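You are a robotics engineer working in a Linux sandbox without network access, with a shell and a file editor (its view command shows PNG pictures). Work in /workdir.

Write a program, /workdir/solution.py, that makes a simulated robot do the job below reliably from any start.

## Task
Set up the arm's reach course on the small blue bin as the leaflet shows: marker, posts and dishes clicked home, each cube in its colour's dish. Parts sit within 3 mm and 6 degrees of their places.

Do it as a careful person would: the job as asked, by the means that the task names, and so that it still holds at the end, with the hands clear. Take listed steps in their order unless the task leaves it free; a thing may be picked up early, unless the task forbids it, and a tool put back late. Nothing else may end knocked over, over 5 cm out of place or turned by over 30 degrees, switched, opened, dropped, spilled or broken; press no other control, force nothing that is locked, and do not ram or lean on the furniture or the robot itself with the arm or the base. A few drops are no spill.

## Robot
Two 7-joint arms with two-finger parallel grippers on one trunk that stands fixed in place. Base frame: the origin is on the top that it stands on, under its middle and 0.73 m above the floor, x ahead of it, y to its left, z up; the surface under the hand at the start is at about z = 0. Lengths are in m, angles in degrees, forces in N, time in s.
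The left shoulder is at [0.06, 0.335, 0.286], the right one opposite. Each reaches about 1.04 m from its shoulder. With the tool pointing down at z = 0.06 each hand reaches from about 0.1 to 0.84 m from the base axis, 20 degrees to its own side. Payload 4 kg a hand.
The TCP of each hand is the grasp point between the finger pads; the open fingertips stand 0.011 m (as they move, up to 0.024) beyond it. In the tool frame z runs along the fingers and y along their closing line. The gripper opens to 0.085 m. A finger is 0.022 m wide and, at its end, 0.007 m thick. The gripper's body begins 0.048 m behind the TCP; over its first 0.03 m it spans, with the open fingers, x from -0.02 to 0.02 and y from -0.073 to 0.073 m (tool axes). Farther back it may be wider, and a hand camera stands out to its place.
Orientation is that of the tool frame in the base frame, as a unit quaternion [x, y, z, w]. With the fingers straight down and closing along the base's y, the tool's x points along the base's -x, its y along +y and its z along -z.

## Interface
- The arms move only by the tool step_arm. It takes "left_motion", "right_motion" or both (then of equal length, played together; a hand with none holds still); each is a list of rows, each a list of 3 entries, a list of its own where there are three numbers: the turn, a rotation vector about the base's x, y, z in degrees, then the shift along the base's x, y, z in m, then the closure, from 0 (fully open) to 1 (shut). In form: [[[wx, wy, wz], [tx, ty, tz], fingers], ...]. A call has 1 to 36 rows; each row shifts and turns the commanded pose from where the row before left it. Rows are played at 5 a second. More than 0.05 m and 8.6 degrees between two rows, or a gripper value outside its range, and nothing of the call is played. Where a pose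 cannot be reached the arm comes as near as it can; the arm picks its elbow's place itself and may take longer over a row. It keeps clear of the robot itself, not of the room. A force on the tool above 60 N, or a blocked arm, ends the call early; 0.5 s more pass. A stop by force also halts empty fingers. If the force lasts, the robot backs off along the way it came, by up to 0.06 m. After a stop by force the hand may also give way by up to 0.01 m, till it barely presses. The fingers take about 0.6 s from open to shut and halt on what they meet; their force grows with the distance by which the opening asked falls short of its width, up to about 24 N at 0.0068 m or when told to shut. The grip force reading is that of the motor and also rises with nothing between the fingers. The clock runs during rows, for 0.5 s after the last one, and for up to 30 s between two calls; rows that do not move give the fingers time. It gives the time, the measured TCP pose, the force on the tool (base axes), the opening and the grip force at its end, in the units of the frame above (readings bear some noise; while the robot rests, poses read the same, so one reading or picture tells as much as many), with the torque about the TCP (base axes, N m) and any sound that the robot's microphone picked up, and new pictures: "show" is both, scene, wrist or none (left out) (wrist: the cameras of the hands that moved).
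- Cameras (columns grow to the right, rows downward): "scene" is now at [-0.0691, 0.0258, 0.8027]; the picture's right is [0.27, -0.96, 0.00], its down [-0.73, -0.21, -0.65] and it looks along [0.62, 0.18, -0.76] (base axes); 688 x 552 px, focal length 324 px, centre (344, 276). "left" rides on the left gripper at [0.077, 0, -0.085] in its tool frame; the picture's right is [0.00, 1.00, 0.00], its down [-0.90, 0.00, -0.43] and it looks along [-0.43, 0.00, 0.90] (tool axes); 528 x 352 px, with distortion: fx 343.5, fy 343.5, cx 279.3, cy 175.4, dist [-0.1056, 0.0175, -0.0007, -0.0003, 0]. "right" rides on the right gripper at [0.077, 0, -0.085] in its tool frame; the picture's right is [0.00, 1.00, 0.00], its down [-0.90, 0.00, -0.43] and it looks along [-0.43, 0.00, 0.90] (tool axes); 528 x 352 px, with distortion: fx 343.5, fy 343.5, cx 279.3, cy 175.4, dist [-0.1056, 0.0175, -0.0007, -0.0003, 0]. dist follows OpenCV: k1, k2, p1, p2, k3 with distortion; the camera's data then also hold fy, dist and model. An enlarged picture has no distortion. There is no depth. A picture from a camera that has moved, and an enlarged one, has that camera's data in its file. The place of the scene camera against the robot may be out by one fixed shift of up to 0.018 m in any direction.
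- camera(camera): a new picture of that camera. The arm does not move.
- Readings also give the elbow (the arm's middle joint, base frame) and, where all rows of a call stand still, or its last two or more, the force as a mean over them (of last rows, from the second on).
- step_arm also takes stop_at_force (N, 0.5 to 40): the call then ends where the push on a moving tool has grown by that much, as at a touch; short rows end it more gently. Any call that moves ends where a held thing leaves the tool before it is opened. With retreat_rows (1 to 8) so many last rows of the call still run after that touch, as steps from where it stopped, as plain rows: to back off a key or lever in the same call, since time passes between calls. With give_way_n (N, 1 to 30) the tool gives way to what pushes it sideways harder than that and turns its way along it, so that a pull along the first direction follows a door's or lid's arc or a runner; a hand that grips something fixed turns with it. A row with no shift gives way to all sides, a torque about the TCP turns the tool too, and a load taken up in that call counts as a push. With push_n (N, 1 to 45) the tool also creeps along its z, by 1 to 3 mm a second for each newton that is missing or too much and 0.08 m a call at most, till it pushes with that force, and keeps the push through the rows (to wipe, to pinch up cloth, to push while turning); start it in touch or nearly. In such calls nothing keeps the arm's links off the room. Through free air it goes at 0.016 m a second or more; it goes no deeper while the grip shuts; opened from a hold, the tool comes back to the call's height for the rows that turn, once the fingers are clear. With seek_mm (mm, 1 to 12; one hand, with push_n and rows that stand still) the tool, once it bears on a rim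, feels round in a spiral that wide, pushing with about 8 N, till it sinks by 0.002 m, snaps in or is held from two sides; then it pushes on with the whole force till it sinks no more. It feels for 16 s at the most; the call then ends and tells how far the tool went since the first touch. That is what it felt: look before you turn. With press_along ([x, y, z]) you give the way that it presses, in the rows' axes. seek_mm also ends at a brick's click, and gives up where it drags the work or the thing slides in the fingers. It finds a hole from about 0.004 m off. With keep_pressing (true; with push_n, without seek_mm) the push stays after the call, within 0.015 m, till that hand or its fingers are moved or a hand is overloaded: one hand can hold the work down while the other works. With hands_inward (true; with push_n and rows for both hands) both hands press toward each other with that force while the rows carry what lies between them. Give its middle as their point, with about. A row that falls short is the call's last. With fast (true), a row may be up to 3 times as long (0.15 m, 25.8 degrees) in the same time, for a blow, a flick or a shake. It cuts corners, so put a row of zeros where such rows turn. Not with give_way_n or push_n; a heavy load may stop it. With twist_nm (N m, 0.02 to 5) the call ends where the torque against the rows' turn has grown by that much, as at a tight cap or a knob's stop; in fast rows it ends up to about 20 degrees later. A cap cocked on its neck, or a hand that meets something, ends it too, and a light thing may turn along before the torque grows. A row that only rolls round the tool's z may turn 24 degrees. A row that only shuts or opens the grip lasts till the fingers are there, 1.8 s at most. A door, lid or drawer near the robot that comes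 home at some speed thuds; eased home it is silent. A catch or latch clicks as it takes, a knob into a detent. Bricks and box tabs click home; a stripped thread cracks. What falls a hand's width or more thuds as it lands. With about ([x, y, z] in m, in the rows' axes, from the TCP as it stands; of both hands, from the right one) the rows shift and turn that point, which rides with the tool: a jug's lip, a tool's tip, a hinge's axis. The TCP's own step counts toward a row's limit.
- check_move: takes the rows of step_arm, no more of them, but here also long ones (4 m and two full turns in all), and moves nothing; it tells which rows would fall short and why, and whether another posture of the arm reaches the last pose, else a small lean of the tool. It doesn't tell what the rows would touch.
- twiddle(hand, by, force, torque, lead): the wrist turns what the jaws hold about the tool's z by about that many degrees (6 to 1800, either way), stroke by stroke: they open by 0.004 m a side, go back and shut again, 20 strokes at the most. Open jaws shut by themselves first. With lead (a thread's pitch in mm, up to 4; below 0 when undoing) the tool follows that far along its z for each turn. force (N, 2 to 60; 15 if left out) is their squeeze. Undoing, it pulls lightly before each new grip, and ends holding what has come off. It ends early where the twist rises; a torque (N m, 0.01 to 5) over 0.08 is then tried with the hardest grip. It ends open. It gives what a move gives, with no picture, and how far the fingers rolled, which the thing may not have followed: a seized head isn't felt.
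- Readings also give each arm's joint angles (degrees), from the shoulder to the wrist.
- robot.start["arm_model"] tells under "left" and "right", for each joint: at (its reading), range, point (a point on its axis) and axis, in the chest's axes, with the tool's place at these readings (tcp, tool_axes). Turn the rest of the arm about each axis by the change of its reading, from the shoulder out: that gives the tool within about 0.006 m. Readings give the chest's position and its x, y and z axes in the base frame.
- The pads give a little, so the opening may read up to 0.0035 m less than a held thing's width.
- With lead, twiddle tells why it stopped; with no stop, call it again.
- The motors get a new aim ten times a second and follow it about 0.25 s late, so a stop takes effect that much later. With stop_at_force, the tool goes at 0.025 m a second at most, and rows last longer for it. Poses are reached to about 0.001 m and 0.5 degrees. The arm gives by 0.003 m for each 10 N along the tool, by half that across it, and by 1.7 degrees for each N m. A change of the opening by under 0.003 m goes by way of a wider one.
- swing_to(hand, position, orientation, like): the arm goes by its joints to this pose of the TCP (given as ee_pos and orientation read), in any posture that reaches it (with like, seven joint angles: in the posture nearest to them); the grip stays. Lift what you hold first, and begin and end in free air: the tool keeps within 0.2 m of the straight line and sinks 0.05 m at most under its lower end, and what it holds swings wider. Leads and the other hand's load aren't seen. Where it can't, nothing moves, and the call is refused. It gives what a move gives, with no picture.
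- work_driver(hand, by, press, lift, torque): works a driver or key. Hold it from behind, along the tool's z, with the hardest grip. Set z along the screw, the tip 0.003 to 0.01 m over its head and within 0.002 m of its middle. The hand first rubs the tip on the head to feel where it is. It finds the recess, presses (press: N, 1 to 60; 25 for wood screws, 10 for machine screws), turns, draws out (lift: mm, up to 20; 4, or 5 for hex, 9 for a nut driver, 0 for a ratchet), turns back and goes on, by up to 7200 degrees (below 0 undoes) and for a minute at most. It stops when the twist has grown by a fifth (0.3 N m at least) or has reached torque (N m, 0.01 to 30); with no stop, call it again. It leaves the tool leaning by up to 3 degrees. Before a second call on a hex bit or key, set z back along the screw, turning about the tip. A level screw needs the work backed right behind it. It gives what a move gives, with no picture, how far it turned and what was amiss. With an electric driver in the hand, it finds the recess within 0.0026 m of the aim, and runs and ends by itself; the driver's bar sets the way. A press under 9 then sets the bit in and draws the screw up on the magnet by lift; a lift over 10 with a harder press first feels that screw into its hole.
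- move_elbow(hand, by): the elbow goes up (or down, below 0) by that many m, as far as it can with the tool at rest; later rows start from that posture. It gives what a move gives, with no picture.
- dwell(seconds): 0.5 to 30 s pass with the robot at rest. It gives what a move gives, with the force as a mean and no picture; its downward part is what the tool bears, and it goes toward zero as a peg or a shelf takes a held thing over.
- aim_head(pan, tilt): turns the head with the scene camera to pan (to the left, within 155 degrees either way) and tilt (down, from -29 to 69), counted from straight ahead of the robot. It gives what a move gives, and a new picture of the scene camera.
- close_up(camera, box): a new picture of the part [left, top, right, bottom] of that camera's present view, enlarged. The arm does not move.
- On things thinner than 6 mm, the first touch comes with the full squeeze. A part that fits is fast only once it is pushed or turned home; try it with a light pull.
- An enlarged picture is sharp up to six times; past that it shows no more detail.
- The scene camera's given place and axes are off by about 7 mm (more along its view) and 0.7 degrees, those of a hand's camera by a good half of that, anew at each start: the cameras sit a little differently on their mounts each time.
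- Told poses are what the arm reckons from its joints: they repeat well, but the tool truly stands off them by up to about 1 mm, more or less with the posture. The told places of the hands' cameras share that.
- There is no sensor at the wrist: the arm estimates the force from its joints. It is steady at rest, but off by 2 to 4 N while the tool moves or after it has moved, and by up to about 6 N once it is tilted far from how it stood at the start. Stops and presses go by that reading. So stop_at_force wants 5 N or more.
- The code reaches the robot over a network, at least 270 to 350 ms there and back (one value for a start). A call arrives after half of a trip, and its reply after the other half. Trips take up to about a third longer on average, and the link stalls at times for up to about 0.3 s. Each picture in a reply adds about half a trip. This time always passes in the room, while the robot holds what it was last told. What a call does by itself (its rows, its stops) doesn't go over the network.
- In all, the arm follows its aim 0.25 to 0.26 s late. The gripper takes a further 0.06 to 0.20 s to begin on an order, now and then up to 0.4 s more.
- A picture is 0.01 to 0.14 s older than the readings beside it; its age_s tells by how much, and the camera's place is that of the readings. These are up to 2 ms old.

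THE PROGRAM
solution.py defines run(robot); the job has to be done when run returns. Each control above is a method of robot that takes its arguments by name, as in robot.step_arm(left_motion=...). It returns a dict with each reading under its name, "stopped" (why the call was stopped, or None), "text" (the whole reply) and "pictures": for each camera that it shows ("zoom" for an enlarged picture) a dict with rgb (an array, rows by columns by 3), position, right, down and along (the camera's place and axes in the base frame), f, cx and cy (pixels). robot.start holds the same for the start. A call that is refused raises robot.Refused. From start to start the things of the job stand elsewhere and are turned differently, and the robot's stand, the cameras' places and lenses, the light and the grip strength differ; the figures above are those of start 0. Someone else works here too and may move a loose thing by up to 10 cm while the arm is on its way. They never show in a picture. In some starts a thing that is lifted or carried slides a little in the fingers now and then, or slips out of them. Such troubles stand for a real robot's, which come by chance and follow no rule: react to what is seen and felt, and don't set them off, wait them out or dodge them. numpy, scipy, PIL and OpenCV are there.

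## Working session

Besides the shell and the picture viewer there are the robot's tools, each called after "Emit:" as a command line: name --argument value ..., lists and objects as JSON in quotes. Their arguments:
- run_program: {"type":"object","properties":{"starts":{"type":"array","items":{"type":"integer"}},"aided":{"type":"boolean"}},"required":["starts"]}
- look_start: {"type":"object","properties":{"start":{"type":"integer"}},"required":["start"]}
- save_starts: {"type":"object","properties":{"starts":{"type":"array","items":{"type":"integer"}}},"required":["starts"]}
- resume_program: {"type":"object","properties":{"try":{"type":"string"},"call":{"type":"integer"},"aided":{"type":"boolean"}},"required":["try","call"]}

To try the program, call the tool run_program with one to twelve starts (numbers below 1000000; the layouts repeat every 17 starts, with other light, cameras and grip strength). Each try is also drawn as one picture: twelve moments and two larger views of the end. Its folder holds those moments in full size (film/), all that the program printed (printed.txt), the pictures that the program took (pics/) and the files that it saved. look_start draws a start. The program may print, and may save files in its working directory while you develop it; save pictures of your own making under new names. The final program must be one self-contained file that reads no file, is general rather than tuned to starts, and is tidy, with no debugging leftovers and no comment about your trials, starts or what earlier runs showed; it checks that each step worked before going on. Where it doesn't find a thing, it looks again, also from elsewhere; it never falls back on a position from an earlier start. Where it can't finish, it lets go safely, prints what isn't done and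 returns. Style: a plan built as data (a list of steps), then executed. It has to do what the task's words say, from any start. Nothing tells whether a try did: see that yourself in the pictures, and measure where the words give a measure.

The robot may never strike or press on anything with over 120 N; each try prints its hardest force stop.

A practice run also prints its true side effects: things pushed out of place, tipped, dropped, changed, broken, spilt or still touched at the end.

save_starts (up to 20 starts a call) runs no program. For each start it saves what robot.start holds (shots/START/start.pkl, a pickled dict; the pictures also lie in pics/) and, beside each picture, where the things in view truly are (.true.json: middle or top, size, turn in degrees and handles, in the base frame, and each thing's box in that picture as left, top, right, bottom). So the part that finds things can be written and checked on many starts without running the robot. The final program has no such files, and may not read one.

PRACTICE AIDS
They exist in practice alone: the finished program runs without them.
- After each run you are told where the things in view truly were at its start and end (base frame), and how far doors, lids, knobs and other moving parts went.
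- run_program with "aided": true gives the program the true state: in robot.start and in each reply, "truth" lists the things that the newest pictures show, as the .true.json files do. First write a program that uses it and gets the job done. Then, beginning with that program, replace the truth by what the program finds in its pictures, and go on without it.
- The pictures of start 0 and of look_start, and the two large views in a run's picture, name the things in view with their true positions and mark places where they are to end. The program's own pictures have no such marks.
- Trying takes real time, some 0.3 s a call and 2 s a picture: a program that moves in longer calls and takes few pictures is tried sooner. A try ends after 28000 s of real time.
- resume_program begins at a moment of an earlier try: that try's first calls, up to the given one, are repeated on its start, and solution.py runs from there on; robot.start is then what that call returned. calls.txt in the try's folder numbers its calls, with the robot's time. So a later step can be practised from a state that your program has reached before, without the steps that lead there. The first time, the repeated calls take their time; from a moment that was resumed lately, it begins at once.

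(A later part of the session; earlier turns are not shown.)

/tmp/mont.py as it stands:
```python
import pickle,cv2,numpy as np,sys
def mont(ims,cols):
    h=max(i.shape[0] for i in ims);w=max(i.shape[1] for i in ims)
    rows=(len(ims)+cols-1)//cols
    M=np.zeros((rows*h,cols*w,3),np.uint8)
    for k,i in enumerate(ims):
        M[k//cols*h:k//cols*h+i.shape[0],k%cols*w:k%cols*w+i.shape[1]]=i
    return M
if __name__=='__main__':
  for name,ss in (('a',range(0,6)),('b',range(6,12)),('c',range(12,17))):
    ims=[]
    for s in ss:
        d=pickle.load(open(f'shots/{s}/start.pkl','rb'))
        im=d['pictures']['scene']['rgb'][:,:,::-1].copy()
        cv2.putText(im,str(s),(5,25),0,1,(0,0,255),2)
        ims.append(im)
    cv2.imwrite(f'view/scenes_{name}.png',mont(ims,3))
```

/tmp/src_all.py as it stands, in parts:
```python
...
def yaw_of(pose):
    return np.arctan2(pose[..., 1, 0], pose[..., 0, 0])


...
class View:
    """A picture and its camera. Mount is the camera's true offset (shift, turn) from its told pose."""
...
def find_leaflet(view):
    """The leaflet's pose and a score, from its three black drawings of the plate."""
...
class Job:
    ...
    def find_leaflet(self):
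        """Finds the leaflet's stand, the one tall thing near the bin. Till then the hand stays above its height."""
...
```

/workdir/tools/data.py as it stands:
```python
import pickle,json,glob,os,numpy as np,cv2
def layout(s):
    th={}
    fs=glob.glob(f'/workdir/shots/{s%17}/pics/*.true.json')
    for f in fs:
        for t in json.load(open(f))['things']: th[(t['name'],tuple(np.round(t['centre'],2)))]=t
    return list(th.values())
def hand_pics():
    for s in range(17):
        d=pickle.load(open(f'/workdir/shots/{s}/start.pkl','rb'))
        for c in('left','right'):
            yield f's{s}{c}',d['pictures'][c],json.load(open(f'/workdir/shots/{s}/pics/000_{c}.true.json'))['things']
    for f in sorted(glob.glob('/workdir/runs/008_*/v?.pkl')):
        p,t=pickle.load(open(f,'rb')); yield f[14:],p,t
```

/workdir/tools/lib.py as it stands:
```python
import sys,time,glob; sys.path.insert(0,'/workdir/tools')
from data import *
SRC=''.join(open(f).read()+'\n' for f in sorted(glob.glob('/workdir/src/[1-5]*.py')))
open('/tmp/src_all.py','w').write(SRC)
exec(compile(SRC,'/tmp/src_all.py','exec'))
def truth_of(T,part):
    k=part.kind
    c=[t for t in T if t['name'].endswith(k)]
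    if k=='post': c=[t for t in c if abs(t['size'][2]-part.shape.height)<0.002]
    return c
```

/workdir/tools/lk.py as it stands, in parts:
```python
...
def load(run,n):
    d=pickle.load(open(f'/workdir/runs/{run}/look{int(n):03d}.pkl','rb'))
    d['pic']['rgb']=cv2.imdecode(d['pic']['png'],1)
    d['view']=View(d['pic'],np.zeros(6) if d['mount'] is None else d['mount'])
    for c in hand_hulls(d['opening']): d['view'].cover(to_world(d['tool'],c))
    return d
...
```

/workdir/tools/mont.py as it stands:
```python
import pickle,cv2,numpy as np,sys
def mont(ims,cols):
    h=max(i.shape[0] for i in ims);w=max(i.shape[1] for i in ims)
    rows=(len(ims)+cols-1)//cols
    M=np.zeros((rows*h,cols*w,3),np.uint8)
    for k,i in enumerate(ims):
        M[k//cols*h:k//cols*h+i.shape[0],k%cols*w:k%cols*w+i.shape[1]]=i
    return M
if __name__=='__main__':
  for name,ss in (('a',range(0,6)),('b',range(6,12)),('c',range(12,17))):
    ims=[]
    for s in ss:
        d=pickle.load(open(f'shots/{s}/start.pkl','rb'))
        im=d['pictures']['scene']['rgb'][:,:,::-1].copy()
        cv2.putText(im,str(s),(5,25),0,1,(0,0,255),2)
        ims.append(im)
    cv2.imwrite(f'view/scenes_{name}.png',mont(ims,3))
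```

```bash
cd /workdir && cat src/20_see.py
```

```text
# ---------------------------------------------------------------- seeing

def sample(image, pixels):
    """The image's values at pixel places of any shape."""
    flat = np.float32(pixels).reshape(-1, 2)
    padded = np.resize(flat, (-(-len(flat) // 1024), 1024, 2))
    values = cv2.remap(image, padded, None, cv2.INTER_LINEAR, borderMode=cv2.BORDER_REPLICATE)
    return values.reshape((-1,) + image.shape[2:])[:len(flat)].reshape(pixels.shape[:-1] + image.shape[2:])


def blur(image, sigma):
    """Gaussian blur; a wide one is done at a smaller size."""
    if sigma < 8:
        return cv2.GaussianBlur(image, (0, 0), sigma)
    small = cv2.resize(image, None, fx=3 / sigma, fy=3 / sigma, interpolation=cv2.INTER_AREA)
    return cv2.resize(cv2.GaussianBlur(small, (0, 0), 3), image.shape[1::-1], interpolation=cv2.INTER_LINEAR)


def peaks(image, apart, least, most):
    """The (column, row) of the highest local maxima, the highest first."""
    size = int(apart) * 2 + 1
    rows, columns = np.nonzero((image >= cv2.dilate(image, np.ones((size, size)))) & (image > least))
    found = []
    for k in np.argsort(-image[rows, columns])[:50 * most]:
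        if all(np.hypot(columns[k] - column, rows[k] - row) > apart for column, row in found):
            found.append((columns[k], rows[k]))
    return np.array(found[:most], int).reshape(-1, 2)


def grey_balance(rgb):
    """The colour cast, from the nearly grey pixels."""
    pixels = rgb[::3, ::3].reshape(-1, 3) + 4.0
    top = pixels.max(1)
    grey = pixels[(pixels.min(1) > 0.72 * top) & (top > 55) & (top < 245)]
    return np.median(grey / grey.mean(1, keepdims=True), 0) if len(grey) > 200 else np.ones(3)


def hue_gap(hue, colour):
    return np.abs((hue - colour.hue + 180) % 360 - 180)


def likeness(hsv, colour):
    """How much each pixel looks like the colour, from 0 to 1."""
    hue, saturation, value = np.moveaxis(hsv, -1, 0)
    return (ramp(hue_gap(hue, colour), 1.5 * colour.tolerance, 0.6 * colour.tolerance) * ramp(value, 14, 26)
            * ramp(saturation, colour.faint, colour.full) * ramp(saturation, colour.strong + 0.1, colour.strong))


class View:
    """A picture and its camera. Mount is the camera's true offset (shift, turn) from its told pose."""

    def __init__(self, picture, mount=np.zeros(6), cast=None):
        self.cast = grey_balance(picture["rgb"]) if cast is None else cast
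        self.rgb = np.float32((picture["rgb"] + 4.0) / self.cast)
        self.size = np.array(self.rgb.shape[1::-1])
        self.focal = picture["f"]
        self.centre = np.array([picture["cx"], picture["cy"]])
        self.lens = np.array(picture.get("dist", np.zeros(5)), float)
        self.told = make_pose(np.stack([picture[k] for k in ("right", "down", "along")], 1), picture["position"])
        self.hsv = cv2.cvtColor(blur(self.rgb, 0.7), cv2.COLOR_RGB2HSV)
        self.glare = blur(np.float32(picture["rgb"].max(2) > 242), 0.7)
        self.free = np.ones(self.rgb.shape[:2], np.float32)
        self.set_mount(mount)

    def set_mount(self, mount):
        self.camera = self.told @ make_pose(Rotation.from_rotvec(mount[3:]).as_matrix(), mount[:3])
        self.eye = self.camera[:3, 3]

    def project(self, points):
        x, y, depth = np.moveaxis(to_local(self.camera, points), -1, 0)
        depth = np.maximum(depth, 1e-3)
        x, y = x / depth, y / depth
        k1, k2, p1, p2 = self.lens[:4]
        square = np.minimum(x * x + y * y, 2.5)
        radial = 1 + square * (k1 + k2 * square)
        return np.stack([x * radial + 2 * p1 * x * y + p2 * (square + 2 * x * x),
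                         y * radial + 2 * p2 * x * y + p1 * (square + 2 * y * y)], -1) * self.focal + self.centre

    def on_level(self, pixels, height):
        """Where the pixels' rays meet a level plane."""
        flat = (np.reshape(pixels, (-1, 1, 2)) - self.centre) / self.focal
        flat = cv2.undistortPoints(flat, np.eye(3), self.lens)[:, 0]
        rays = np.column_stack([flat, np.ones(len(flat))]) @ self.camera[:3, :3].T
        points = self.eye + rays * ((height - self.eye[2]) / np.minimum(rays[:, 2], -1e-3))[:, None]
        return points.reshape(np.shape(pixels)[:-1] + (3,))

    def cover(self, points):
        """Marks the pixels as blocked that lie within the hull of the points."""
        cv2.fillConvexPoly(self.free, cv2.convexHull(np.int32(self.project(points).round())), 0)

    def shows(self, pixels, border=2):
        return ((pixels >= border) & (pixels <= self.size - 1 - border)).all(-1) & (sample(self.free, pixels) > 0.5)

    def scale(self, point):
        """Pixels for each m at a point."""
        return self.focal / max(to_local(self.camera, point)[2], 0.05)

    def mask(self, colour, scale):
        """Where the colour shows. White is what outshines its surroundings; glare takes on the colour beside it."""
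        if colour is not WHITE:
            like = np.float32(likeness(self.hsv, colour))
            return np.maximum(like, self.glare * (0.3 + 0.7 * ramp(blur(like, 0.006 * scale), 0.02, 0.12)))
        _, saturation, value = np.moveaxis(self.hsv, -1, 0)
        shrink = min(1.0, 400 / scale)
        small = cv2.resize(np.uint8(np.minimum(value, 255)), None, fx=shrink, fy=shrink, interpolation=cv2.INTER_AREA)
        around = cv2.resize(cv2.medianBlur(small, int(0.04 * scale * shrink) * 2 + 1), value.shape[::-1]) + 1.0
        white = np.float32(ramp(value / around, 1.03, 1.25) * ramp(saturation, 0.24, 0.13))
        disc = cv2.getStructuringElement(cv2.MORPH_ELLIPSE, (int(0.0045 * scale) * 2 + 1,) * 2)
        return cv2.morphologyEx(white, cv2.MORPH_CLOSE, disc)


def find_rings(view, around, half):
    """The middles of the plate's ringed holes within half (x, y) of a level pose, as pixels of the view."""
    step = max(0.0003, 0.6 / view.scale(around[:3, 3]))
    x, y = np.meshgrid(*(np.arange(-h, h, step) for h in half))
    pixels = view.project(to_world(around, np.stack([x, y, 0 * x], -1)))
    flat = sample(np.ascontiguousarray(view.rgb.min(2)), pixels)
    reach = int(0.0105 / step)
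    radius = np.hypot(*np.mgrid[-reach:reach + 1, -reach:reach + 1]) * step
    ring = np.float32(ramp(radius, 0.0050, 0.0060) - 0.7 * ramp(radius, 0.0075, 0.0085))
    match = cv2.matchTemplate(flat, ring, cv2.TM_CCOEFF_NORMED)
    whole = cv2.erode(np.uint8(view.shows(pixels)), np.uint8(radius < 0.009))[reach:-reach, reach:-reach]
    found = []
    for column, row in peaks(match * whole, 0.015 / step, 0.68, 25):
        patch = match[max(row - 1, 0):row + 2, max(column - 1, 0):column + 2]
        if patch.shape == (3, 3):
            fine = [(line[0] - line[2]) / min(2 * (line[0] - 2 * line[1] + line[2]), -1e-9)
                    for line in (patch[1], patch[:, 1])]
            found.append([*((np.array([column, row]) + np.clip(fine, -1, 1) + reach) * step - half), 0])
    return view.project(to_world(around, np.reshape(found, (-1, 3))))


def find_plate(view, near):
    """The plate's pose from its holes and its stripe, or None."""
    pixels = find_rings(view, level_pose(*near[:2], PLATE_TOP, 0), np.array([0.24, 0.24]))
    if len(pixels) < 7:
        return None
    rings = view.on_level(pixels, PLATE_TOP)
    yellow = likeness(view.hsv, PLASTIC["yellow"])
    stripe = np.array([[x, STRIPE_ROW, 0] for x in np.linspace(-0.05, 0.05, 9)])
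    best, best_score = None, 0
    for ring, hole in itertools.product(rings[:8], HOLES):
        rotations = turn("z", np.radians(np.arange(0, 360, 2)))
        poses = make_pose(rotations, ring - rotations @ hole)
        misses = np.linalg.norm(to_world(poses, HOLES)[:, :, None] - rings, axis=-1).min(2)
        holes = ramp(misses, 0.012, 0.002).sum(1)
        striped = sample(yellow, view.project(to_world(poses, stripe))).mean(1)
        scores = np.where((holes > 6) & (striped > 0.25), holes + 3 * striped, 0)
        if scores.max() > best_score:
            best, best_score = poses[scores.argmax()], scores.max()
    return best


def match_holes(view, plate):
    """The holes (plate frame) that the view shows and their pixels, given the plate's pose within 2 cm."""
    pixels = find_rings(view, plate, np.array([0.080, 0.127]))
    if not len(pixels):
        return HOLES[:0], pixels
    rings = to_local(plate, view.on_level(pixels, plate[2, 3]))
    holes = HOLES[cdist(rings, HOLES).argmin(1)]
    offsets = rings - holes
    agree = np.linalg.norm(offsets - np.median(offsets, 0), axis=1) < 0.006
    return holes[agree], pixels[agree]


def adjust(sightings, plate, mount=None):
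    """Fits the plate's pose to (view, holes, pixels) sightings; with a mount given, that as well."""
    leeway = (0.0001, 0.01) if mount is None else (0.001, 0.05)

    def misfit(values):
        pose = level_pose(*values[:4])
        errors = [np.array([values[2] - PLATE_TOP, values[3] - yaw_of(plate)]) / leeway]
        if mount is not None:
            errors.append(values[4:] / np.repeat([0.01, 0.02], 3))
        for view, holes, pixels in sightings:
            if mount is not None:
                view.set_mount(values[4:])
            errors.append((view.project(to_world(pose, holes)) - pixels).ravel() / 0.4)
        return np.concatenate(errors)

    start = np.concatenate([plate[:3, 3], [yaw_of(plate)], [] if mount is None else mount])
    values = least_squares(misfit, start, loss="soft_l1", x_scale=0.001).x
    return level_pose(*values[:4]), values[4:], 0.4 * np.median(np.abs(misfit(values)))


def find_leaflet(view):
    """The leaflet's pose and a score, from its three black drawings of the plate."""
    drawings = [(-0.133, 0.194, -0.21), (0.001, 0.062, -0.21), (0.136, 0.067, 0.0)]
    inner = [(x, y, 0) for x in (-0.018, 0, 0.018) for y in (-0.024, -0.008, 0.012, 0.032)]
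    outer = [(x, y, 0) for x in (-0.041, 0.041) for y in (-0.034, -0.012, 0.010, 0.034)]
    dark, bright = (Easel.on_sheet([to_world(level_pose(x, y, 0, lean), spots)[:, :2] for x, y, lean in drawings])
                    for spots in (inner, outer))
    light = np.log(view.rgb.mean(2))
    smooth = blur(light, 1.5)

    def score(values):
        poses = level_pose(values[:, 0], values[:, 1], 0, values[:, 2])
        total = 0
        for inside, outside in zip(dark, bright):
            pixels = view.project(to_world(poses, np.concatenate([inside, outside])))
            shade = sample(smooth, pixels)
            low, high = shade[:, :len(inside)], shade[:, len(inside):]
            contrast = high.mean(1) - low.mean(1) - high.std(1) - 0.5 * low.std(1)
            total = total + np.tanh(np.maximum(contrast, 0)) * view.shows(pixels).all(1)
        return total * (((view.eye - poses[:, :3, 3]) * poses[:, :3, 1]).sum(1) < 0)

    size = 0.022 * view.focal / 0.5
    yaws = np.radians(np.arange(0, 360, 4))
    guesses = [np.zeros((1, 3))]
    for pixel in peaks(blur(light, 2 * size) - blur(light, 0.6 * size), size, 0.08, 25):
        for middle in dark.mean(1):
            places = view.on_level(pixel, middle[2]) - turn("z", yaws) @ middle
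            guesses.append(np.column_stack([places[:, :2], yaws]))
    guesses = np.concatenate(guesses)
    random = np.random.default_rng(0)
    for spread in (0.012, 0.008, 0.005, 0.003, 0.002):
        kept = guesses[np.argsort(-score(guesses))[:25]]
        guesses = np.concatenate([kept] + [kept + random.normal(0, spread, kept.shape) * (1, 1, 6) for _ in range(60)])
    scores = score(guesses)
    x, y, yaw = guesses[scores.argmax()]
    return level_pose(x, y, 0, yaw), scores.max()


# Score tells how well the shape fits; alone, how surely it is this part: it shows in full and its colour ends at
# its outline. Tint goes from 0, where it has another part's colour, to 1.
Sighting = namedtuple("Sighting", "pose score alone tint", defaults=(0.0, 0.0, 0.5))
Outline = namedtuple("Outline", "points normals rim")


class Fitter:
    """Fits a part's shape to a view: by its colour's outline first, then by the edges."""

    # Brightness and two colour differences, the latter weighted up since shadows have none.
    CHANNELS = np.float32([[0.33, 0.34, 0.33], [1.2, -1.2, 0], [0.6, 0.6, -1.2]])
    # From coarse to fine: how far to each side of the outline the picture is probed, and the weight of the edges.
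    STAGES = ((0.006, 0), (0.004, 0), (0.0025, 0.5), (0.0015, 1), (0.001, 1), (0.0006, 1))

    def __init__(self, view, part, near, obstacles=()):
        self.view, self.part, self.obstacles = view, part, obstacles
        self.scale = view.scale(near)
        self.like = np.float32(view.mask(part.colour, self.scale))
        self.channels = blur(view.rgb @ self.CHANNELS.T, 0.7)
        self.random = np.random.default_rng(0)

    def outline(self, pose):
        """The visible edge points, their normals in the picture, and which lie on the body's rim."""
        shape, view = self.part.shape, self.view
        eye = to_local(pose, view.eye)
        points, directions, body = shape.edges(eye)
        pixels = view.project(to_world(pose, points))
        along = unit(view.project(to_world(pose, points + 1e-4 * directions)) - pixels)
        normals = along[:, ::-1] * (1, -1)
        normals *= np.where(((pixels - pixels[body].mean(0)) * normals).sum(1) < 0, -1, 1)[:, None]
        beyond = (normals @ pixels[body].T).max(1) - (normals * pixels).sum(1)
        seen = ~hidden([Obstacle(shape, np.eye(4), 0, False)], points, eye, 0.0001) & view.shows(pixels)
        return Outline(points[seen], normals[seen], (body & (beyond < 0.0004 * self.scale))[seen])

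    def uncovered(self, pose):
        outline = self.outline(pose)
        if not self.obstacles or not len(outline.points):
            return outline
        clear = ~hidden(self.obstacles, to_world(pose, outline.points), self.view.eye, 0.0015)
        return Outline(*(values[clear] for values in outline))

    def contrast(self, pixels, normals, step):
        ahead, behind = (sample(self.channels, pixels + sign * step * normals) for sign in (1, -1))
        return np.linalg.norm(ahead - behind, axis=-1) / (ahead[..., 0] + behind[..., 0] + 30) * 2

    def colour_step(self, pixels, outline, step):
        """The mean likeness just inside the body's rim, and just outside it."""
        pixels, normals = pixels[..., outline.rim, :], outline.normals[outline.rim]
        inward = min(step, 0.6 * self.part.shape.radius * self.scale)
        return [sample(self.like, pixels + np.multiply.outer(np.array([0.4, 1.0]) * far, normals).reshape(
            (2,) + (1,) * (pixels.ndim - 2) + normals.shape)).mean((0, -1)) for far in (-inward, step)]

    def tint(self, pixels):
        """How clearly the pixels have the part's hue rather than another of the kit. Those in glare don't tell."""
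        colour, palette = self.part.colour, (PAPER if self.part.kind == "cube" else PLASTIC).values()
        if colour not in palette:
            return 1.0
        hsv = cv2.cvtColor(sample(self.view.rgb, pixels), cv2.COLOR_RGB2HSV)
        telling = (np.any([likeness(hsv, other) > 0.3 for other in palette], 0)
                   & (sample(self.view.glare, pixels) < 0.2) & self.view.shows(pixels))
        if not telling.any():
            return 0.5
        off = {other: np.median(hue_gap(hsv[telling][:, 0], other)) for other in palette}
        lead = -off.pop(colour) + min(off.values())
        return 0.5 + np.clip(lead / 20, -0.5, 0.5) * ramp(telling.mean(), 0.005, 0.04)

    def refit(self, start, spread, **frame):
        """Like fit, but a pose close to start holds unless one farther off is clearly better."""
        close = self.fit(start, np.array(spread) / 3, self.STAGES[3:], **frame)
        far = close if close.score > 0.9 else self.fit(start, spread, self.STAGES, **frame)
        return far if far.score > close.score + 0.05 else close

    def fit(self, start, spread, stages, axes=np.eye(3), pivot=None):
        """The best pose near start. Spread is how far it may be off: shifts (m), then turns (degrees)."""
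        pivot = self.part.shape.middle if pivot is None else pivot
        spread = np.array(spread) * np.repeat([1, np.pi / 180], 3)
        basis = np.diag(spread)[spread > 0]

        def posed(values):
            change = np.atleast_2d(values) @ basis
            rotations = Rotation.from_rotvec(change[:, 3:] @ axes.T).as_matrix() @ start[:3, :3]
            return make_pose(rotations, to_world(start, pivot) + change[:, :3] @ axes.T - rotations @ pivot)

        values, scatter = np.zeros(len(basis)), np.eye(len(basis))
        for step, edge_weight in stages:
            outline = (self.outline if step > 0.003 else self.uncovered)(posed(values)[0])
            if outline.rim.sum() < 8:
                return Sighting(start)
            trials = self.random.multivariate_normal(values, scatter, 70 * len(basis))
            pixels = self.view.project(to_world(posed(trials), outline.points))
            inside, outside = self.colour_step(pixels, outline, max(step, 0.0012) * self.scale + 1)
            scores = inside - outside
            if edge_weight:
                contrast = self.contrast(pixels, outline.normals, max(0.6 * step * self.scale, 1))
                scores = scores + edge_weight * (contrast / (contrast + 0.15)).mean(1)
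            if step == 0.004 and scores.max() < 0.2:
                return Sighting(start)
            best = trials[np.argsort(0.003 * (trials ** 2).sum(1) - scores)[:7 * len(basis)]]
            values, scatter = best.mean(0), 1.3 * np.cov(best.T) + 0.08 * scatter

        for reach in (0.0010, 0.0007, 0.0005):
            outline = self.uncovered(posed(values)[0])
            if outline.rim.sum() < 8:
                return Sighting(start)
            pixels = self.view.project(to_world(posed(np.vstack([values, values + 1e-3 * np.eye(len(basis))])),
                                                outline.points))
            slopes = ((pixels[1:] - pixels[0]) * outline.normals).sum(-1).T / 1e-3
            offsets, strength = self.nearest_edges(pixels[0], outline.normals, reach * self.scale + 1.5)
            noise = 0.0002 * self.scale + 0.3
            change = np.zeros(len(basis))
            for _ in range(5):
                weights = strength / (1 + ((offsets - slopes @ change) / noise) ** 2) / (2 * noise ** 2)
                change = np.linalg.solve(slopes.T * weights @ slopes + np.eye(len(basis)),
                                         slopes.T * weights @ offsets - values)
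            values = values + change
        tolerance = (0.0009 if self.part.kind in ("cube", "holder") else 0.0004) * self.scale + 0.6
        support = np.mean(strength * (np.abs(offsets - slopes @ change) < tolerance))
        pose = posed(values)[0]
        rim, normals = pixels[0][outline.rim], outline.normals[outline.rim]
        middle = self.view.project(to_world(pose, self.part.shape.middle))
        inside = np.mean([sample(self.like, rim + share * (middle - rim)) for share in (0.2, 0.4, 0.65)], 0)
        outside = np.mean([sample(self.like, rim + (far * self.scale + 1.5) * normals) for far in (0.002, 0.005)], 0)
        ending = ramp(outside / (inside.mean() + 1e-6), 0.7, 0.3).mean()
        share = len(outline.points) / max(len(self.outline(pose).points), 1)
        whole = self.view.shows(self.view.project(to_world(pose, self.part.shape.edges(UP)[0]))).mean()
        tint = self.tint(np.linspace(rim, middle[None], 14)[1:-2])
        score = support * ramp(inside.mean(), -0.1, 0.7) * ramp(share * whole, 0.2, 0.5) * ramp(tint, 0.2, 0.45)
        alone = ramp(share * whole, 0.3, 0.75) * ramp(ending, 0.4, 0.85) * ramp(tint, 0.2, 0.7)
        return Sighting(pose, score, alone, tint)

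    def nearest_edges(self, pixels, normals, reach):
        """For each pixel the offset of the clearest edge along its normal, and how clear that is (0 to 1)."""
        steps = np.linspace(-reach, reach, 21)
        probes = pixels[:, None] + steps[:, None] * normals[:, None]
        ahead, behind = (sample(self.channels, probes + sign * normals[:, None]) for sign in (1, -1))
        profile = np.linalg.norm(ahead - behind, axis=-1)
        before, middle, after = profile[:, :-2], profile[:, 1:-1], profile[:, 2:]
        crest = np.sqrt(middle) * (middle >= before) * (middle >= after) * (1 - 0.5 * (steps[1:-1] / reach) ** 2)
        pick = np.arange(len(pixels)), crest.argmax(1)
        fine = (before - after)[pick] / np.minimum(2 * (before - 2 * middle + after)[pick], -1e-6)
        contrast = 2 * middle[pick] / ((ahead + behind)[:, 1:-1, 0][pick] + 30)
        offsets = steps[1:-1][pick[1]] + np.clip(fine, -0.5, 0.5) * (steps[1] - steps[0])
        return offsets, ramp(contrast, 0.03, 0.10) * (crest[pick] > 0)


def resting_tilt(part):
    """The tilt of a round part that lies on its side."""
    return np.radians(40 if part.kind == "dish" else 90)


def resting_pose(shape, rotation, spot):
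    """The pose of a shape that touches the floor in this orientation, with its middle over a spot on it."""
    height = -((shape.edges(UP)[0] - shape.middle) @ rotation[2]).min()
    return make_pose(rotation, spot + height * UP - rotation @ shape.middle)


def resting_rotations(part, upright):
    if isinstance(part.shape, Block):
        yaws = np.arange(0, 180, 15) if part.kind == "holder" else np.arange(0, 90, 30)
        return list(turn("z", np.radians(yaws))) if upright else []
    if upright:
        return [np.eye(3)]
    lying = turn("z", np.radians(np.arange(0, 360, 45))) @ turn("y", resting_tilt(part))
    return [*lying] if part.kind == "post" else [*lying, turn("y", np.pi)]


def level_spread(part, pose, across, along, turns):
    """The spread of a part that rests on something level: it may only slide and turn on that."""
    symmetric = isinstance(part.shape, Round) and abs(pose[2, 2]) > 0.99
    return across, along, 0, 0, 0, 0 if symmetric else turns


def spot(view, world, part, obstacles):
    """The best sighting of a loose part anywhere in a view."""
    shape, holder = part.shape, part is world.holder
    fitter = Fitter(view, part, view.on_level(view.size / 2, 0.03), obstacles)
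    size = min(shape.radius, 0.02) * fitter.scale
    like = fitter.like * view.free
    pixels = peaks(blur(like, 0.6 * size) - 0.7 * blur(like, 2.0 * size), 1.5 * size, 0.12, 14)
    twins = [other for other in world.parts.values() if other.name.split()[0] == part.name.split()[0]
             and other is not part and (other.home or other.score > 0.8)]
    for twin in twins:
        outline = cv2.convexHull(np.float32(view.project(to_world(twin.pose, twin.shape.edges(UP)[0]))))
        pixels = [pixel for pixel in pixels if cv2.pointPolygonTest(outline, np.float32(pixel), True) < -2]
    best = Sighting(None)
    for upright in (True, False):
        groups = []
        for pixel, floor in itertools.product(pixels, (0,) if holder else (0, HOLDER_TOP, LID_FLOOR, PLATE_TOP)):
            sunk = PEG * (part.pegged and upright and floor in (HOLDER_TOP, PLATE_TOP))
            middle = view.on_level(pixel, floor + shape.middle[2] - sunk if upright else floor + shape.radius)
            on_stripe = floor == PLATE_TOP and to_local(world.plate, middle)[1] < STRIPE_ROW + 0.014
            if ((world.floor(middle) == floor or holder) and np.linalg.norm(middle - world.plate[:3, 3]) < 0.6
                    and not (on_stripe and part.name.startswith("yellow")) and not hidden(obstacles, middle, view.eye)
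                    and all(np.linalg.norm(middle - place) > 0.03 for place in part.ruled_out)):
                groups.append([resting_pose(shape, rotation, np.append(middle[:2], floor - sunk))
                               for rotation in resting_rotations(part, upright)])
        for start in itertools.chain(*groups[:3]):
            spread = level_spread(part, start, *((0.005, 0.04, 8) if holder else (0.005, 0.005, 20)))
            seen = fitter.fit(start, spread, Fitter.STAGES, axes=turn("z", yaw_of(start)))
            seen = seen._replace(score=seen.score * seen.alone * (1 if upright else 0.9))
            best = max(best, seen, key=lambda sighting: sighting.score)
        if best.score > SURE:
            break
    return best


def visible_share(view, part, pose, obstacles):
    corners = to_world(pose, part.shape.edges(UP)[0][::3])
    return (view.shows(view.project(corners)) & ~hidden(obstacles, corners, view.eye, 0.002)).mean()


def follow(view, part, obstacles):
    """A new sighting of a loose part near its known pose."""
    fitter = Fitter(view, part, part.middle, obstacles)
    if part.middle[2] > PLATE_TOP and abs(part.pose[2, 2]) > 0.9:
        return fitter.refit(part.pose, (0.002, 0.002, 0.001, 2, 2, 6 * (part.kind == "cube")))
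    return fitter.refit(part.pose, level_spread(part, part.pose, 0.004, 0.004, 6))


def seated_fit(view, world, part, obstacles):
    """A sighting of a part at its place, where it can only be off by the play that its seat leaves."""
    start = world.landing(part)
    fitter = Fitter(view, part, start[:3, 3], obstacles)
    if part.pegged:
        return fitter.refit(start, (0.0003, 0.0003, 0, 2.5, 2.5, 0), pivot=PEG * UP)
    start = shifted(start, np.clip((part.pose - start)[:3, 3], -0.005, 0.005) * (1, 1, 0))
    if part.kind == "dish":
        return fitter.refit(start, (0.002, 0.002, 0, 1.5, 1.5, 0), pivot=PIN * UP)
    flat = fitter.refit(start, (0.002, 0.002, 0, 0, 0, 4))
    perched = flat if flat.score > 0.7 else fitter.refit(shifted(start, 0.003 * UP), (0.004, 0.004, 0.002, 8, 8, 6))
    return perched if perched.score > flat.score + 0.15 else flat


def held_fit(view, part, pose, spread):
    """A sighting of a held part. Spread counts across the fingers' closing line, along it, and upward."""
    axes = turn("z", np.arctan2(-pose[0, 1], pose[1, 1]))
    return Fitter(view, part, to_world(pose, part.shape.middle)).refit(pose, spread, axes=axes)
```

```bash
cd /workdir && cat src/90_dev.py; cat tools/summ.py tools/lg.sh; ls runs/ | tail -8; ls runs/011_start37; head -c 3000 runs/011_start37/log.txt
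```

```text
# ================================================================ DEV HOOKS
import pickle as _pk, time as _time, copy as _copy, traceback as _tb
_LOG = open("log.txt", "w", buffering=1)
_J = {}
def _log(*a):
    print("%6.1f" % _J["job"].hands.state["t"] if "job" in _J else "", *a, file=_LOG)
def _mm(v): return np.round(np.asarray(v) * 1000, 1).tolist()
def _truth(part, pose):
    if pose is None: return "nopose"
    T = _J["job"].hands.state.get("truth") or []
    c = [t for t in T if t["name"].endswith(part.kind)]
    m = to_world(pose, [0, 0, part.shape.height / 2])
    if not c: return "at%s tilt%.1f" % (np.round(m, 3).tolist(), tilt_of(pose))
    t = min(c, key=lambda t: np.linalg.norm(m - t["centre"]))
    y = " dyaw%.0f" % ((np.degrees(yaw_of(pose)) - t["yaw"] + 45) % 90 - 45) if part.kind == "cube" else ""
    return "at%s err%s tilt%.1f/%s%s" % (np.round(m, 3).tolist(), _mm(m - t["centre"]), tilt_of(pose), t["tilt"], y)
def _wrap(cls, name):
    def deco(f):
        old = getattr(cls, name)
        setattr(cls, name, lambda self, *a, **k: f(old, self, *a, **k))
    return deco
@_wrap(Job, "__init__")
def _(old, self, robot):
    old(self, robot); _J["job"] = self; _J["n"] = 0; _J["calls"] = 0
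@_wrap(Hands, "call")
def _(old, self, control, **k):
    _J["calls"] += 1
    try:
        r = old(self, control, **k)
    except self.robot.Refused as e:
        _log("   REFUSED", control, str(e)[:200]); raise
    if "pictures" in r and r["pictures"]: _J["pic"] = r["pictures"]
    s = self.arm.side
    if (r.get("stopped") and k.get("stop_at_force") not in (FEEL, CLICK, STIFF)) or r.get("heard") not in (None, "snap"):
        went = [l.split(":")[1].strip() for l in r["text"].split("\n") if "went since" in l]
        _log("   #%d" % _J["calls"], control, {a: b for a, b in k.items() if a in ("push_n", "stop_at_force")}, str(r.get("stopped"))[:90], "heard", r.get("heard"), went, "F", r.get(s + "_force"), "w", r.get(s + "_grip_width"))
    elif "short" in r.get("text", ""):
        _log("   #%d" % _J["calls"], control, [l for l in r["text"].split("\n") if "short" in l])
    return r
@_wrap(Hands, "swing")
def _(old, self, pose, joints):
    old(self, pose, joints)
    d = np.degrees(np.abs(self.joints() - joints).max())
    if d > 12: _log("   swing posture differs", np.degrees(joints).round(), np.degrees(self.joints()).round())
@_wrap(Hands, "look")
def _(old, self):
    v = old(self); _J["n"] += 1
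    p = dict(_J["pic"][self.arm.side]); p["png"] = cv2.imencode(".png", p.pop("rgb"))[1]
    w = self.world
    _pk.dump(dict(pic=p, truth=self.state.get("truth"), mount=self.arm.mount, tool=self.tool, opening=self.opening, held=self.held and self.held.name, grip=self.grip,
                  plate=w.plate, leaflet=w.leaflet, seated=[q.name for q in w.parts.values() if q.seated], parts={q.name: (q.pose, q.score, q.home) for q in (w.holder, *w.parts.values())}, call=_J["calls"], side=self.arm.side), open("look%03d.pkl" % _J["n"], "wb"))
    _log("  look%03d #%d" % (_J["n"], _J["calls"]))
    return v
@_wrap(Hands, "set_opening")
def _(old, self, o):
    old(self, o)
    if o == 0: _log("   closed", self.opening, self.state[self.arm.side + "_grasp_force"], self.state[self.arm.side + "_force"])
@_wrap(Job, "calibrate")
def _(old, self):
    old(self); m = self.hands.arm.mount
    _log("calibrated", self.hands.arm.side, _mm(m[:3]), np.degrees(m[3:]).round(2), "plate", self.world.plate[:3, 3].round(4), np.degrees(yaw_of(self.world.plate)).round(2))
@_wrap(Job, "find_leaflet")
def _(old, self):
    old(self); L = self.world.leaflet
    _log("leaflet", None if L is None else (L[:2, 3].round(3), np.degrees(yaw_of(L)).round()))
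@_wrap(Job, "find_parts")
def _(old, self):
    old(self)
    _log("parts", [(p.name, round(float(p.score), 2), None if p.pose is None else p.middle.round(2).tolist() + [round(float(tilt_of(p.pose)))]) for p in (self.world.holder, *self.world.parts.values())])
@_wrap(Job, "choose_move")
def _(old, self, part):
    m = old(self, part)
    _log(" move", part.name, m.arm.side, "lean%.0f cost%.1f spare%d" % (np.degrees(np.arctan2(m.grip[0, 2], -m.grip[2, 2])), m.cost, m.spare * 1000), "" if m.place is None else "SIDE %s" % m.place[:3, 3].round(2))
    return m
@_wrap(Job, "aim")
def _(old, self, part, move, limit):
    before = part.middle; m = old(self, part, move, limit)
    _log("   aim", "ok" if m else "REPLAN", "s%.2f" % part.score, _truth(part, part.pose), "moved", None if part.pose is None else _mm(part.middle - before))
    return m
def _inhand(self, part):
    h = self.hands; T = [t for t in (h.state.get("truth") or []) if t["name"].endswith(part.kind)]
    if not T: return ""
    pose = h.tool @ h.grip; m = to_world(pose, [0, 0, part.shape.height / 2]); t = min(T, key=lambda t: np.linalg.norm(m - t["centre"]))
    return "true-est(part axes)%s tilt%.1f/%s" % (_mm((t["centre"] - m) @ pose[:3, :3]), tilt_of(pose), t["tilt"])
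@_wrap(Job, "note_grip")
def _(old, self, part):
    g = self.hands.grip; _J["fits"] = []; old(self, part)
    _log("   noted", _J["fits"], _mm(to_local(g, self.hands.grip[:3, 3])), _inhand(self, part))
@_wrap(Job, "slide")
def _(old, self, part):
    _J["fits"] = []; s = old(self, part)
    _log("   slide", _J["fits"], "slid%.1f" % (1000 * s), _inhand(self, part))
    return s
@_wrap(Fitter, "fit")
def _(old, self, *a, **k):
    s = old(self, *a, **k); _J.setdefault("fits", []).append(round(float(s.score), 2)); return s
@_wrap(Job, "check_plate")
def _(old, self, view):
    b = self.world.plate; ok = old(self, view); p = self.world.plate
    _log("   plate", ok, len(match_holes(view, p)[0]), _mm(p[:3, 3] - b[:3, 3]), "%.2f" % np.degrees(yaw_of(p) - yaw_of(b)), "z%.4f" % p[2, 3])
    return ok
@_wrap(Hands, "push")
def _(old, self, target, force):
    part = self.held; before = self.tool; old(self, target, force)
    if part is not None and self.tool[2, 3] > 0.12:
        _log("   pushed", force, "SNAP" if part.seated else "-", "before", _mm((before - target)[:2, 3]), "vs landing", _mm((self.tool @ self.grip)[:3, 3] - self.world.landing(part)[:3, 3]), "" if self.state["stopped"] else "nostop")
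@_wrap(Job, "measure")
def _(old, self, part, view, *c, **k):
    _J["fits"] = []; ok = old(self, part, view, *c, **k)
    _log("   base" if c else "   sits", part.name, ok, _J["fits"], np.round(np.array(self.world.offset(part)) * [1000, 1], 1).tolist() if part.pose is not None else None, _truth(part, part.pose))
    return ok
@_wrap(Part, "lose")
def _(old, self, *a, **k):
    _log("   LOST", self.name, "score%.2f" % self.score); old(self, *a, **k)
_execute = execute
def execute(job, step):
    if step.arguments and step.arguments[0].home: return True
    if _J.get("stop"): return True
    _log("==", step.title, "#%d" % _J["calls"], "cpu%.0f" % _time.process_time())
    def action(job, *a):
        try: return step.action(job, *a)
        except (Setback, job.hands.robot.Refused) as e:
            _log("!! SETBACK", e); _J["setbacks"] = _J.get("setbacks", 0) + 1
            if _J["setbacks"] >= MAX_SETBACKS: _J["stop"] = True
            raise
    try:
        ok = _execute(job, step._replace(action=action))
    except Exception:
        _log(_tb.format_exc()); raise
    if step.title == STOP_AFTER: _J["stop"] = True
    return ok
"""summ.py RUN : compact summary of a batch"""
import sys,re; sys.path.insert(0,'/workdir/tools')
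from lib import *
def judge(T):
    """T: truth things at the end -> offsets from the places in the plate's frame"""
    pl=[t for t in T if t['name']=='small bin lid'][0]; W=World(build_kit())
    best=None
    for flip in (0,180,.4,-.4,180.4,179.6):
        W.plate=level_pose(*pl['centre'][:2],PLATE_TOP,np.radians(pl['yaw']+flip)); out=[]
        for p in W.parts.values():
            g=to_world(W.goal(p),[0,0,p.shape.height/2]); c=[t for t in T if t['name'].endswith(p.kind)]
            if not c: out.append((p.name,999,0,0)); continue
            t=min(c,key=lambda t:np.linalg.norm(g-t['centre']))
            out.append((p.name,1000*np.linalg.norm(g-t['centre']),t.get('tilt',0),abs((t.get('yaw',pl['yaw'])-pl['yaw']+45)%90-45) if p.kind=='cube' else 0))
        if best is None or sum(o[1] for o in out)<sum(o[1] for o in best): best=out
    return best
if __name__=='__main__':
  for d in sorted(glob.glob(f'/workdir/runs/{sys.argv[1]}_*'),key=lambda d:int(d.split('start')[1])):
    L=open(d+'/log.txt').read().split('\n'); L=[l for l in L if l.strip()]
    n=lambda k:sum(k in l for l in L)
    print('##',d[14:],'t',L[-1][:6],'looks',n('  look'),'moves',n(' move '),'side',n('SIDE'),'probes',n('pushed'),'slidelooks',n('   slide'),'replan',n('REPLAN'),'lost',n('LOST'),'right' if n('calibrated right') else '')
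    step=''
    for l in L:
        if '==' in l: step=l.split('==')[1].split('#')[0].replace('put in the ','').strip()
        if any(k in l for k in('SETBACK','Error','REFUSED','SIDE','posture differs','short by')) or ('heard' in l and 'heard None' not in l and 'heard snap' not in l): print('   ',step,'|',re.sub(r'stopped in row . \(\w+ hand\): ','',l)[:170])
    fs=sorted(glob.glob(d+'/look*.pkl'))
    for f in fs[::-1][:6]:
        T=pickle.load(open(f,'rb'))['truth']
        if T and any(t['name']=='small bin lid' for t in T) and sum(t['name'].endswith('cube') for t in T)>=3:
            print('    end',f[-7:-4],' '.join('%s%s:%.1f/%d%s'%(o[0][0],o[0].split()[1][0].upper(),o[1],o[2],'/%d'%o[3] if 'cube' in o[0] else '') for o in judge(T))); break
#!/bin/bash
# lg.sh run 'start pattern' nlines
sed -n "/$2/,\$p" /workdir/runs/$1/log.txt | sed -E -e 's/stopped in row ([0-9]+) \((left|right) hand\): /r\1 /' -e 's/it sank and bears again, or is held from two sides; the comm/SANK/' -e 's/the force on the tool changed by as much as was asked; the c[a-z]*/STOP/' -e 's/step_arm //' -e 's/true-est\(part axes\)/t-e/' -e 's/np.float64//g' -e 's/, /,/g' -e "s/'stop_at_force': /s/" | awk '/  look[0-9]/{printf "[%s]",substr($2,5); next} {print}' | cut -c1-${4:-175} | head -${3:-60}
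010_start0
010_start1
010_start12
010_start6
011_start0
011_start35
011_start37
011_start44
calls.txt
film
film.png
log.txt
look001.pkl
look002.pkl
look003.pkl
look004.pkl
look005.pkl
look006.pkl
pics
printed.txt
solution.py
   0.0 == find the bin #0 cpu0
   8.8 == find the leaflet's stand #5 cpu1
  22.0   look001 #9
  24.5   look002 #11
  27.6   look003 #13
  27.6 !! SETBACK the arm found no way
  32.5   look004 #15
  34.9   look005 #17
  38.0   look006 #19
  38.0 !! SETBACK the arm found no way
```

```bash
cd /workdir && cat tools/lk.py tools/lib.py | head -80; OMP_NUM_THREADS=1 python3 tools/lk.py /tmp/a.png 3 1 011_start37 1 2 3; ls runs/011_start37/film; cat runs/011_start37/calls.txt | cut -c1-250
```

```text
"""show look pickles: lk.py out cols zoom run n n n ..."""
import sys; sys.path.insert(0,'/workdir/tools')
from lib import *
from mont import mont
def load(run,n):
    d=pickle.load(open(f'/workdir/runs/{run}/look{int(n):03d}.pkl','rb'))
    d['pic']['rgb']=cv2.imdecode(d['pic']['png'],1)
    d['view']=View(d['pic'],np.zeros(6) if d['mount'] is None else d['mount'])
    for c in hand_hulls(d['opening']): d['view'].cover(to_world(d['tool'],c))
    return d
if __name__=='__main__':
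    out,cols,zoom,run=sys.argv[1],int(sys.argv[2]),float(sys.argv[3]),sys.argv[4]
    ims=[]
    for n in sys.argv[5:]:
        if '_' in n: run=n; continue
        d=load(run,n); im=d['pic']['rgb'][...,::-1].copy()
        if zoom>1:
            h,w=im.shape[:2]; cw,ch=int(w/zoom),int(h/zoom); x0=279-cw//2; y0=min(h-ch,max(0,235-ch//2))
            im=cv2.resize(im[y0:y0+ch,x0:x0+cw],(w,h),interpolation=cv2.INTER_CUBIC)
        cv2.putText(im,f'{run[-7:]} {n}',(3,14),0,0.5,(0,0,255),1); ims.append(im)
    cv2.imwrite(out,mont(ims,cols))
class _R: Refused=KeyError
def restore(run,n):
    d=load(run,n); s=int(run.split('start')[1])%17
    r=_R(); r.start=pickle.load(open(f'/workdir/shots/{s}/start.pkl','rb'))
    J=Job(r); W=J.world; H=J.hands; W.stay_high=False; W.plate=d['plate']; W.leaflet=d['leaflet']
    for q in (W.holder,*W.parts.values()):
        q.pose,q.score,q.home=d['parts'][q.name]; q.seated=q.home or q.name in d.get('seated',())
        if q.pose is not None and q.score>SURE: W.table_spots.append(q.middle)
    for a in H.arms: H.state={**H.state,a.side+'_joint angles':np.degrees(a.inverse((d['tool'] if a.side==d['side'] else a.parking)[None])[0][0])}
    a=[a for a in H.arms if a.side==d['side']][0]; a.mount=d['mount']
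    H.state.update({a.side+'_ee_pos':d['tool'][:3,3],a.side+'_orientation':Rotation.from_matrix(d['tool'][:3,:3]).as_quat(),a.side+'_grip_width':d['opening']})
    H.select(a)
    if d['held']: H.held,H.grip=W.parts[d['held']],d['grip']
    return J,d
import sys,time,glob; sys.path.insert(0,'/workdir/tools')
from data import *
SRC=''.join(open(f).read()+'\n' for f in sorted(glob.glob('/workdir/src/[1-5]*.py')))
open('/tmp/src_all.py','w').write(SRC)
exec(compile(SRC,'/tmp/src_all.py','exec'))
def truth_of(T,part):
    k=part.kind
    c=[t for t in T if t['name'].endswith(k)]
    if k=='post': c=[t for t in c if abs(t['size'][2]-part.shape.height)<0.002]
    return c
00_0s.png
01_9s.png
02_9s.png
03_9s.png
04_15s.png
05_22s.png
06_22s.png
07_28s.png
08_33s.png
09_38s.png
10_38s.png
11_39s.png
1 4.4 s swing_to
2 8.8 s swing_to
3 9.1 s camera
4 9.6 s close_up
5 10.3 s close_up
6 15.3 s swing_to
7 19.7 s swing_to
8 22.0 s swing_to
9 22.3 s camera
10 24.5 s swing_to
11 24.8 s camera
12 27.6 s swing_to
13 27.9 s camera
14 32.5 s swing_to
15 32.7 s camera
16 34.9 s swing_to
17 35.2 s camera
18 38.0 s swing_to
19 38.3 s camera
```

View /workdir/runs/011_start37/film.png

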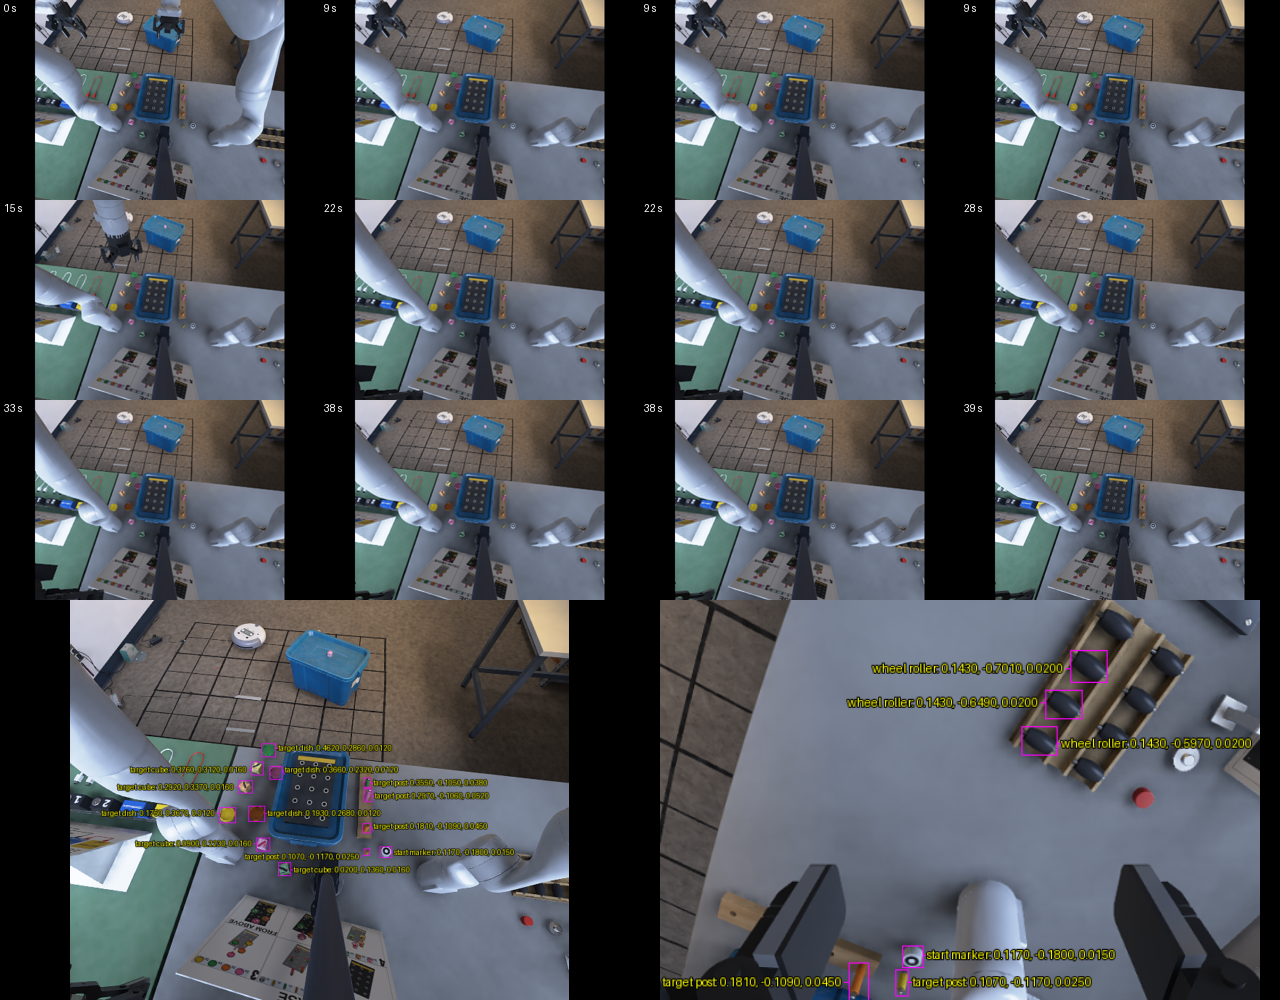

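View /tmp/a.png

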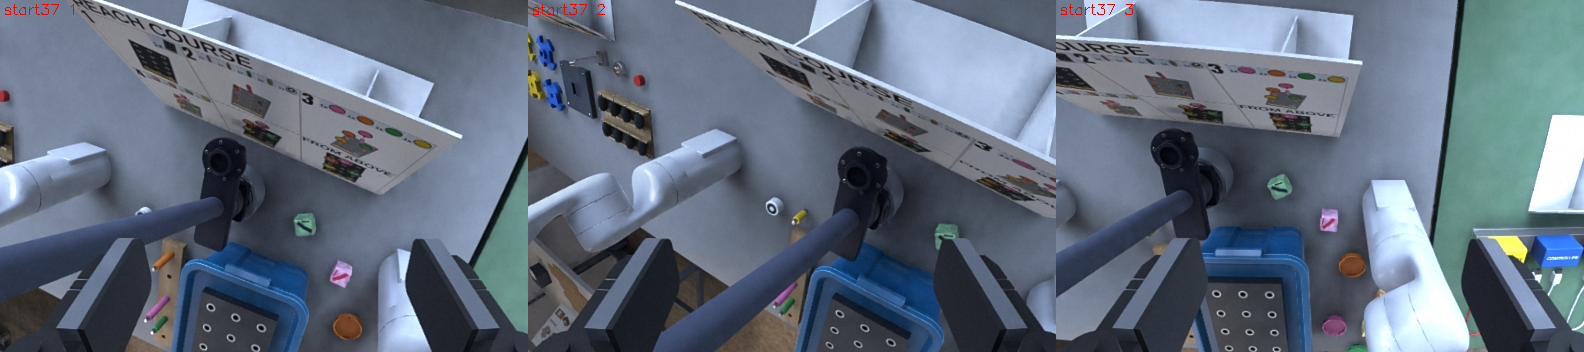

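```bash
cd /workdir && cat > /tmp/t1.py <<'E'
import sys; sys.path.insert(0,'/workdir/tools')
from lk import *
for n in range(1,7):
    d=load('011_start37',n); p,s=find_leaflet(d['view']); print(n,p[:2,3].round(3),np.degrees(yaw_of(p)).round(),round(s,2),d['tool'][:3,3].round(2), d['plate'][:2,3].round(3), np.degrees(yaw_of(d['plate'])).round())
print([t for t in d['truth'] if 'leaf' in t['name'] or 'stand' in t['name']])
import glob
for s in range(17):
    st=pickle.load(open(f'/workdir/shots/{s}/start.pkl','rb'))
    v=View(st['pictures']['scene']); p,sc=find_leaflet(v)
    T=json.load(open(glob.glob(f'/workdir/shots/{s}/pics/*scene.true.json')[0]))
    T=T if isinstance(T,list) else T.get('things',T)
    pl=[t for t in T if 'small bin' in t['name'] or 'plate' in t['name']][:1]
    print(s,p[:2,3].round(3),np.degrees(yaw_of(p)).round(),round(sc,2),[(t['name'],t['centre'],t['yaw']) for t in T if 'leaf' in t['name']],[(t['centre'][:2],t['yaw']) for t in pl])
E
OMP_NUM_THREADS=1 python3 /tmp/t1.py
```

```text
1 [-0.162 -0.167] 104.0 0.78 [-0.18  0.17  0.48] [0.236 0.074] 90.0
2 [-0.065 -0.243] 129.0 0.99 [-0.22  0.08  0.43] [0.236 0.074] 90.0
3 [-0.05  -0.002] 152.0 0.47 [-0.18  0.23  0.48] [0.236 0.074] 90.0
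4 [-0.091  0.125] -97.0 0.84 [-0.18  0.17  0.48] [0.236 0.074] 90.0
5 [-0.065 -0.241] 129.0 1.01 [-0.22  0.08  0.43] [0.236 0.074] 90.0
6 [-0.048 -0.008] 137.0 0.56 [-0.18  0.24  0.48] [0.236 0.074] 90.0
[]
0 [0.337 0.399] 34.0 2.36 [('course leaflet', [0.309, 0.498, 0.133], 34.0)] [([0.592, 0.228], 45.0)]
1 [0.29 0.5 ] 51.0 1.13 [('course leaflet', [0.296, 0.539, 0.133], 56.0)] [([0.592, 0.228], 45.0)]
2 [0.385 0.503] 35.0 2.33 [('course leaflet', [0.333, 0.585, 0.133], 37.0)] [([0.592, 0.228], 45.0)]
3 [-0.098  0.044] 83.0 1.19 [] [([0.258, 0.08], 90.0)]
4 [0.009 0.139] -101.0 0.7 [('course leaflet', [0.325, 0.542, 0.133], 60.0)] [([0.592, 0.228], 45.0)]
5 [0.349 0.403] 41.0 1.39 [('course leaflet', [0.296, 0.49, 0.133], 46.0)] [([0.592, 0.228], 45.0)]
6 [0.361 0.435] 43.0 2.31 [('course leaflet', [0.306, 0.512, 0.133], 45.0)] [([0.592, 0.228], 45.0)]
7 [0.008 0.132] -88.0 0.66 [] [([0.522, 0.298], 45.0)]
8 [0.364 0.553] 49.0 1.24 [] [([0.592, 0.228], 45.0)]
9 [0.273 0.502] 28.0 1.61 [] [([0.557, 0.263], 45.0)]
10 [0.007 0.144] -89.0 0.84 [('course leaflet', [0.207, 0.597, 0.133], 59.0)] [([0.522, 0.298], 45.0)]
11 [0.396 0.509] 30.0 2.43 [('course leaflet', [0.363, 0.568, 0.133], 30.0)] [([0.592, 0.228], 45.0)]
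12 [0.37 0.49] 43.0 2.31 [('course leaflet', [0.327, 0.561, 0.133], 43.0)] [([0.592, 0.228], 45.0)]
13 [0.425 0.503] 43.0 2.02 [('course leaflet', [0.381, 0.566, 0.133], 44.0)] [([0.592, 0.228], 45.0)]
14 [0.022 0.128] -93.0 0.78 [] [([0.592, 0.228], 45.0)]
15 [0.386 0.498] 43.0 1.93 [('course leaflet', [0.339, 0.571, 0.133], 44.0)] [([0.592, 0.228], 45.0)]
16 [-0.002  0.12 ] -87.0 0.76 [] [([0.522, 0.298], 45.0)]
```

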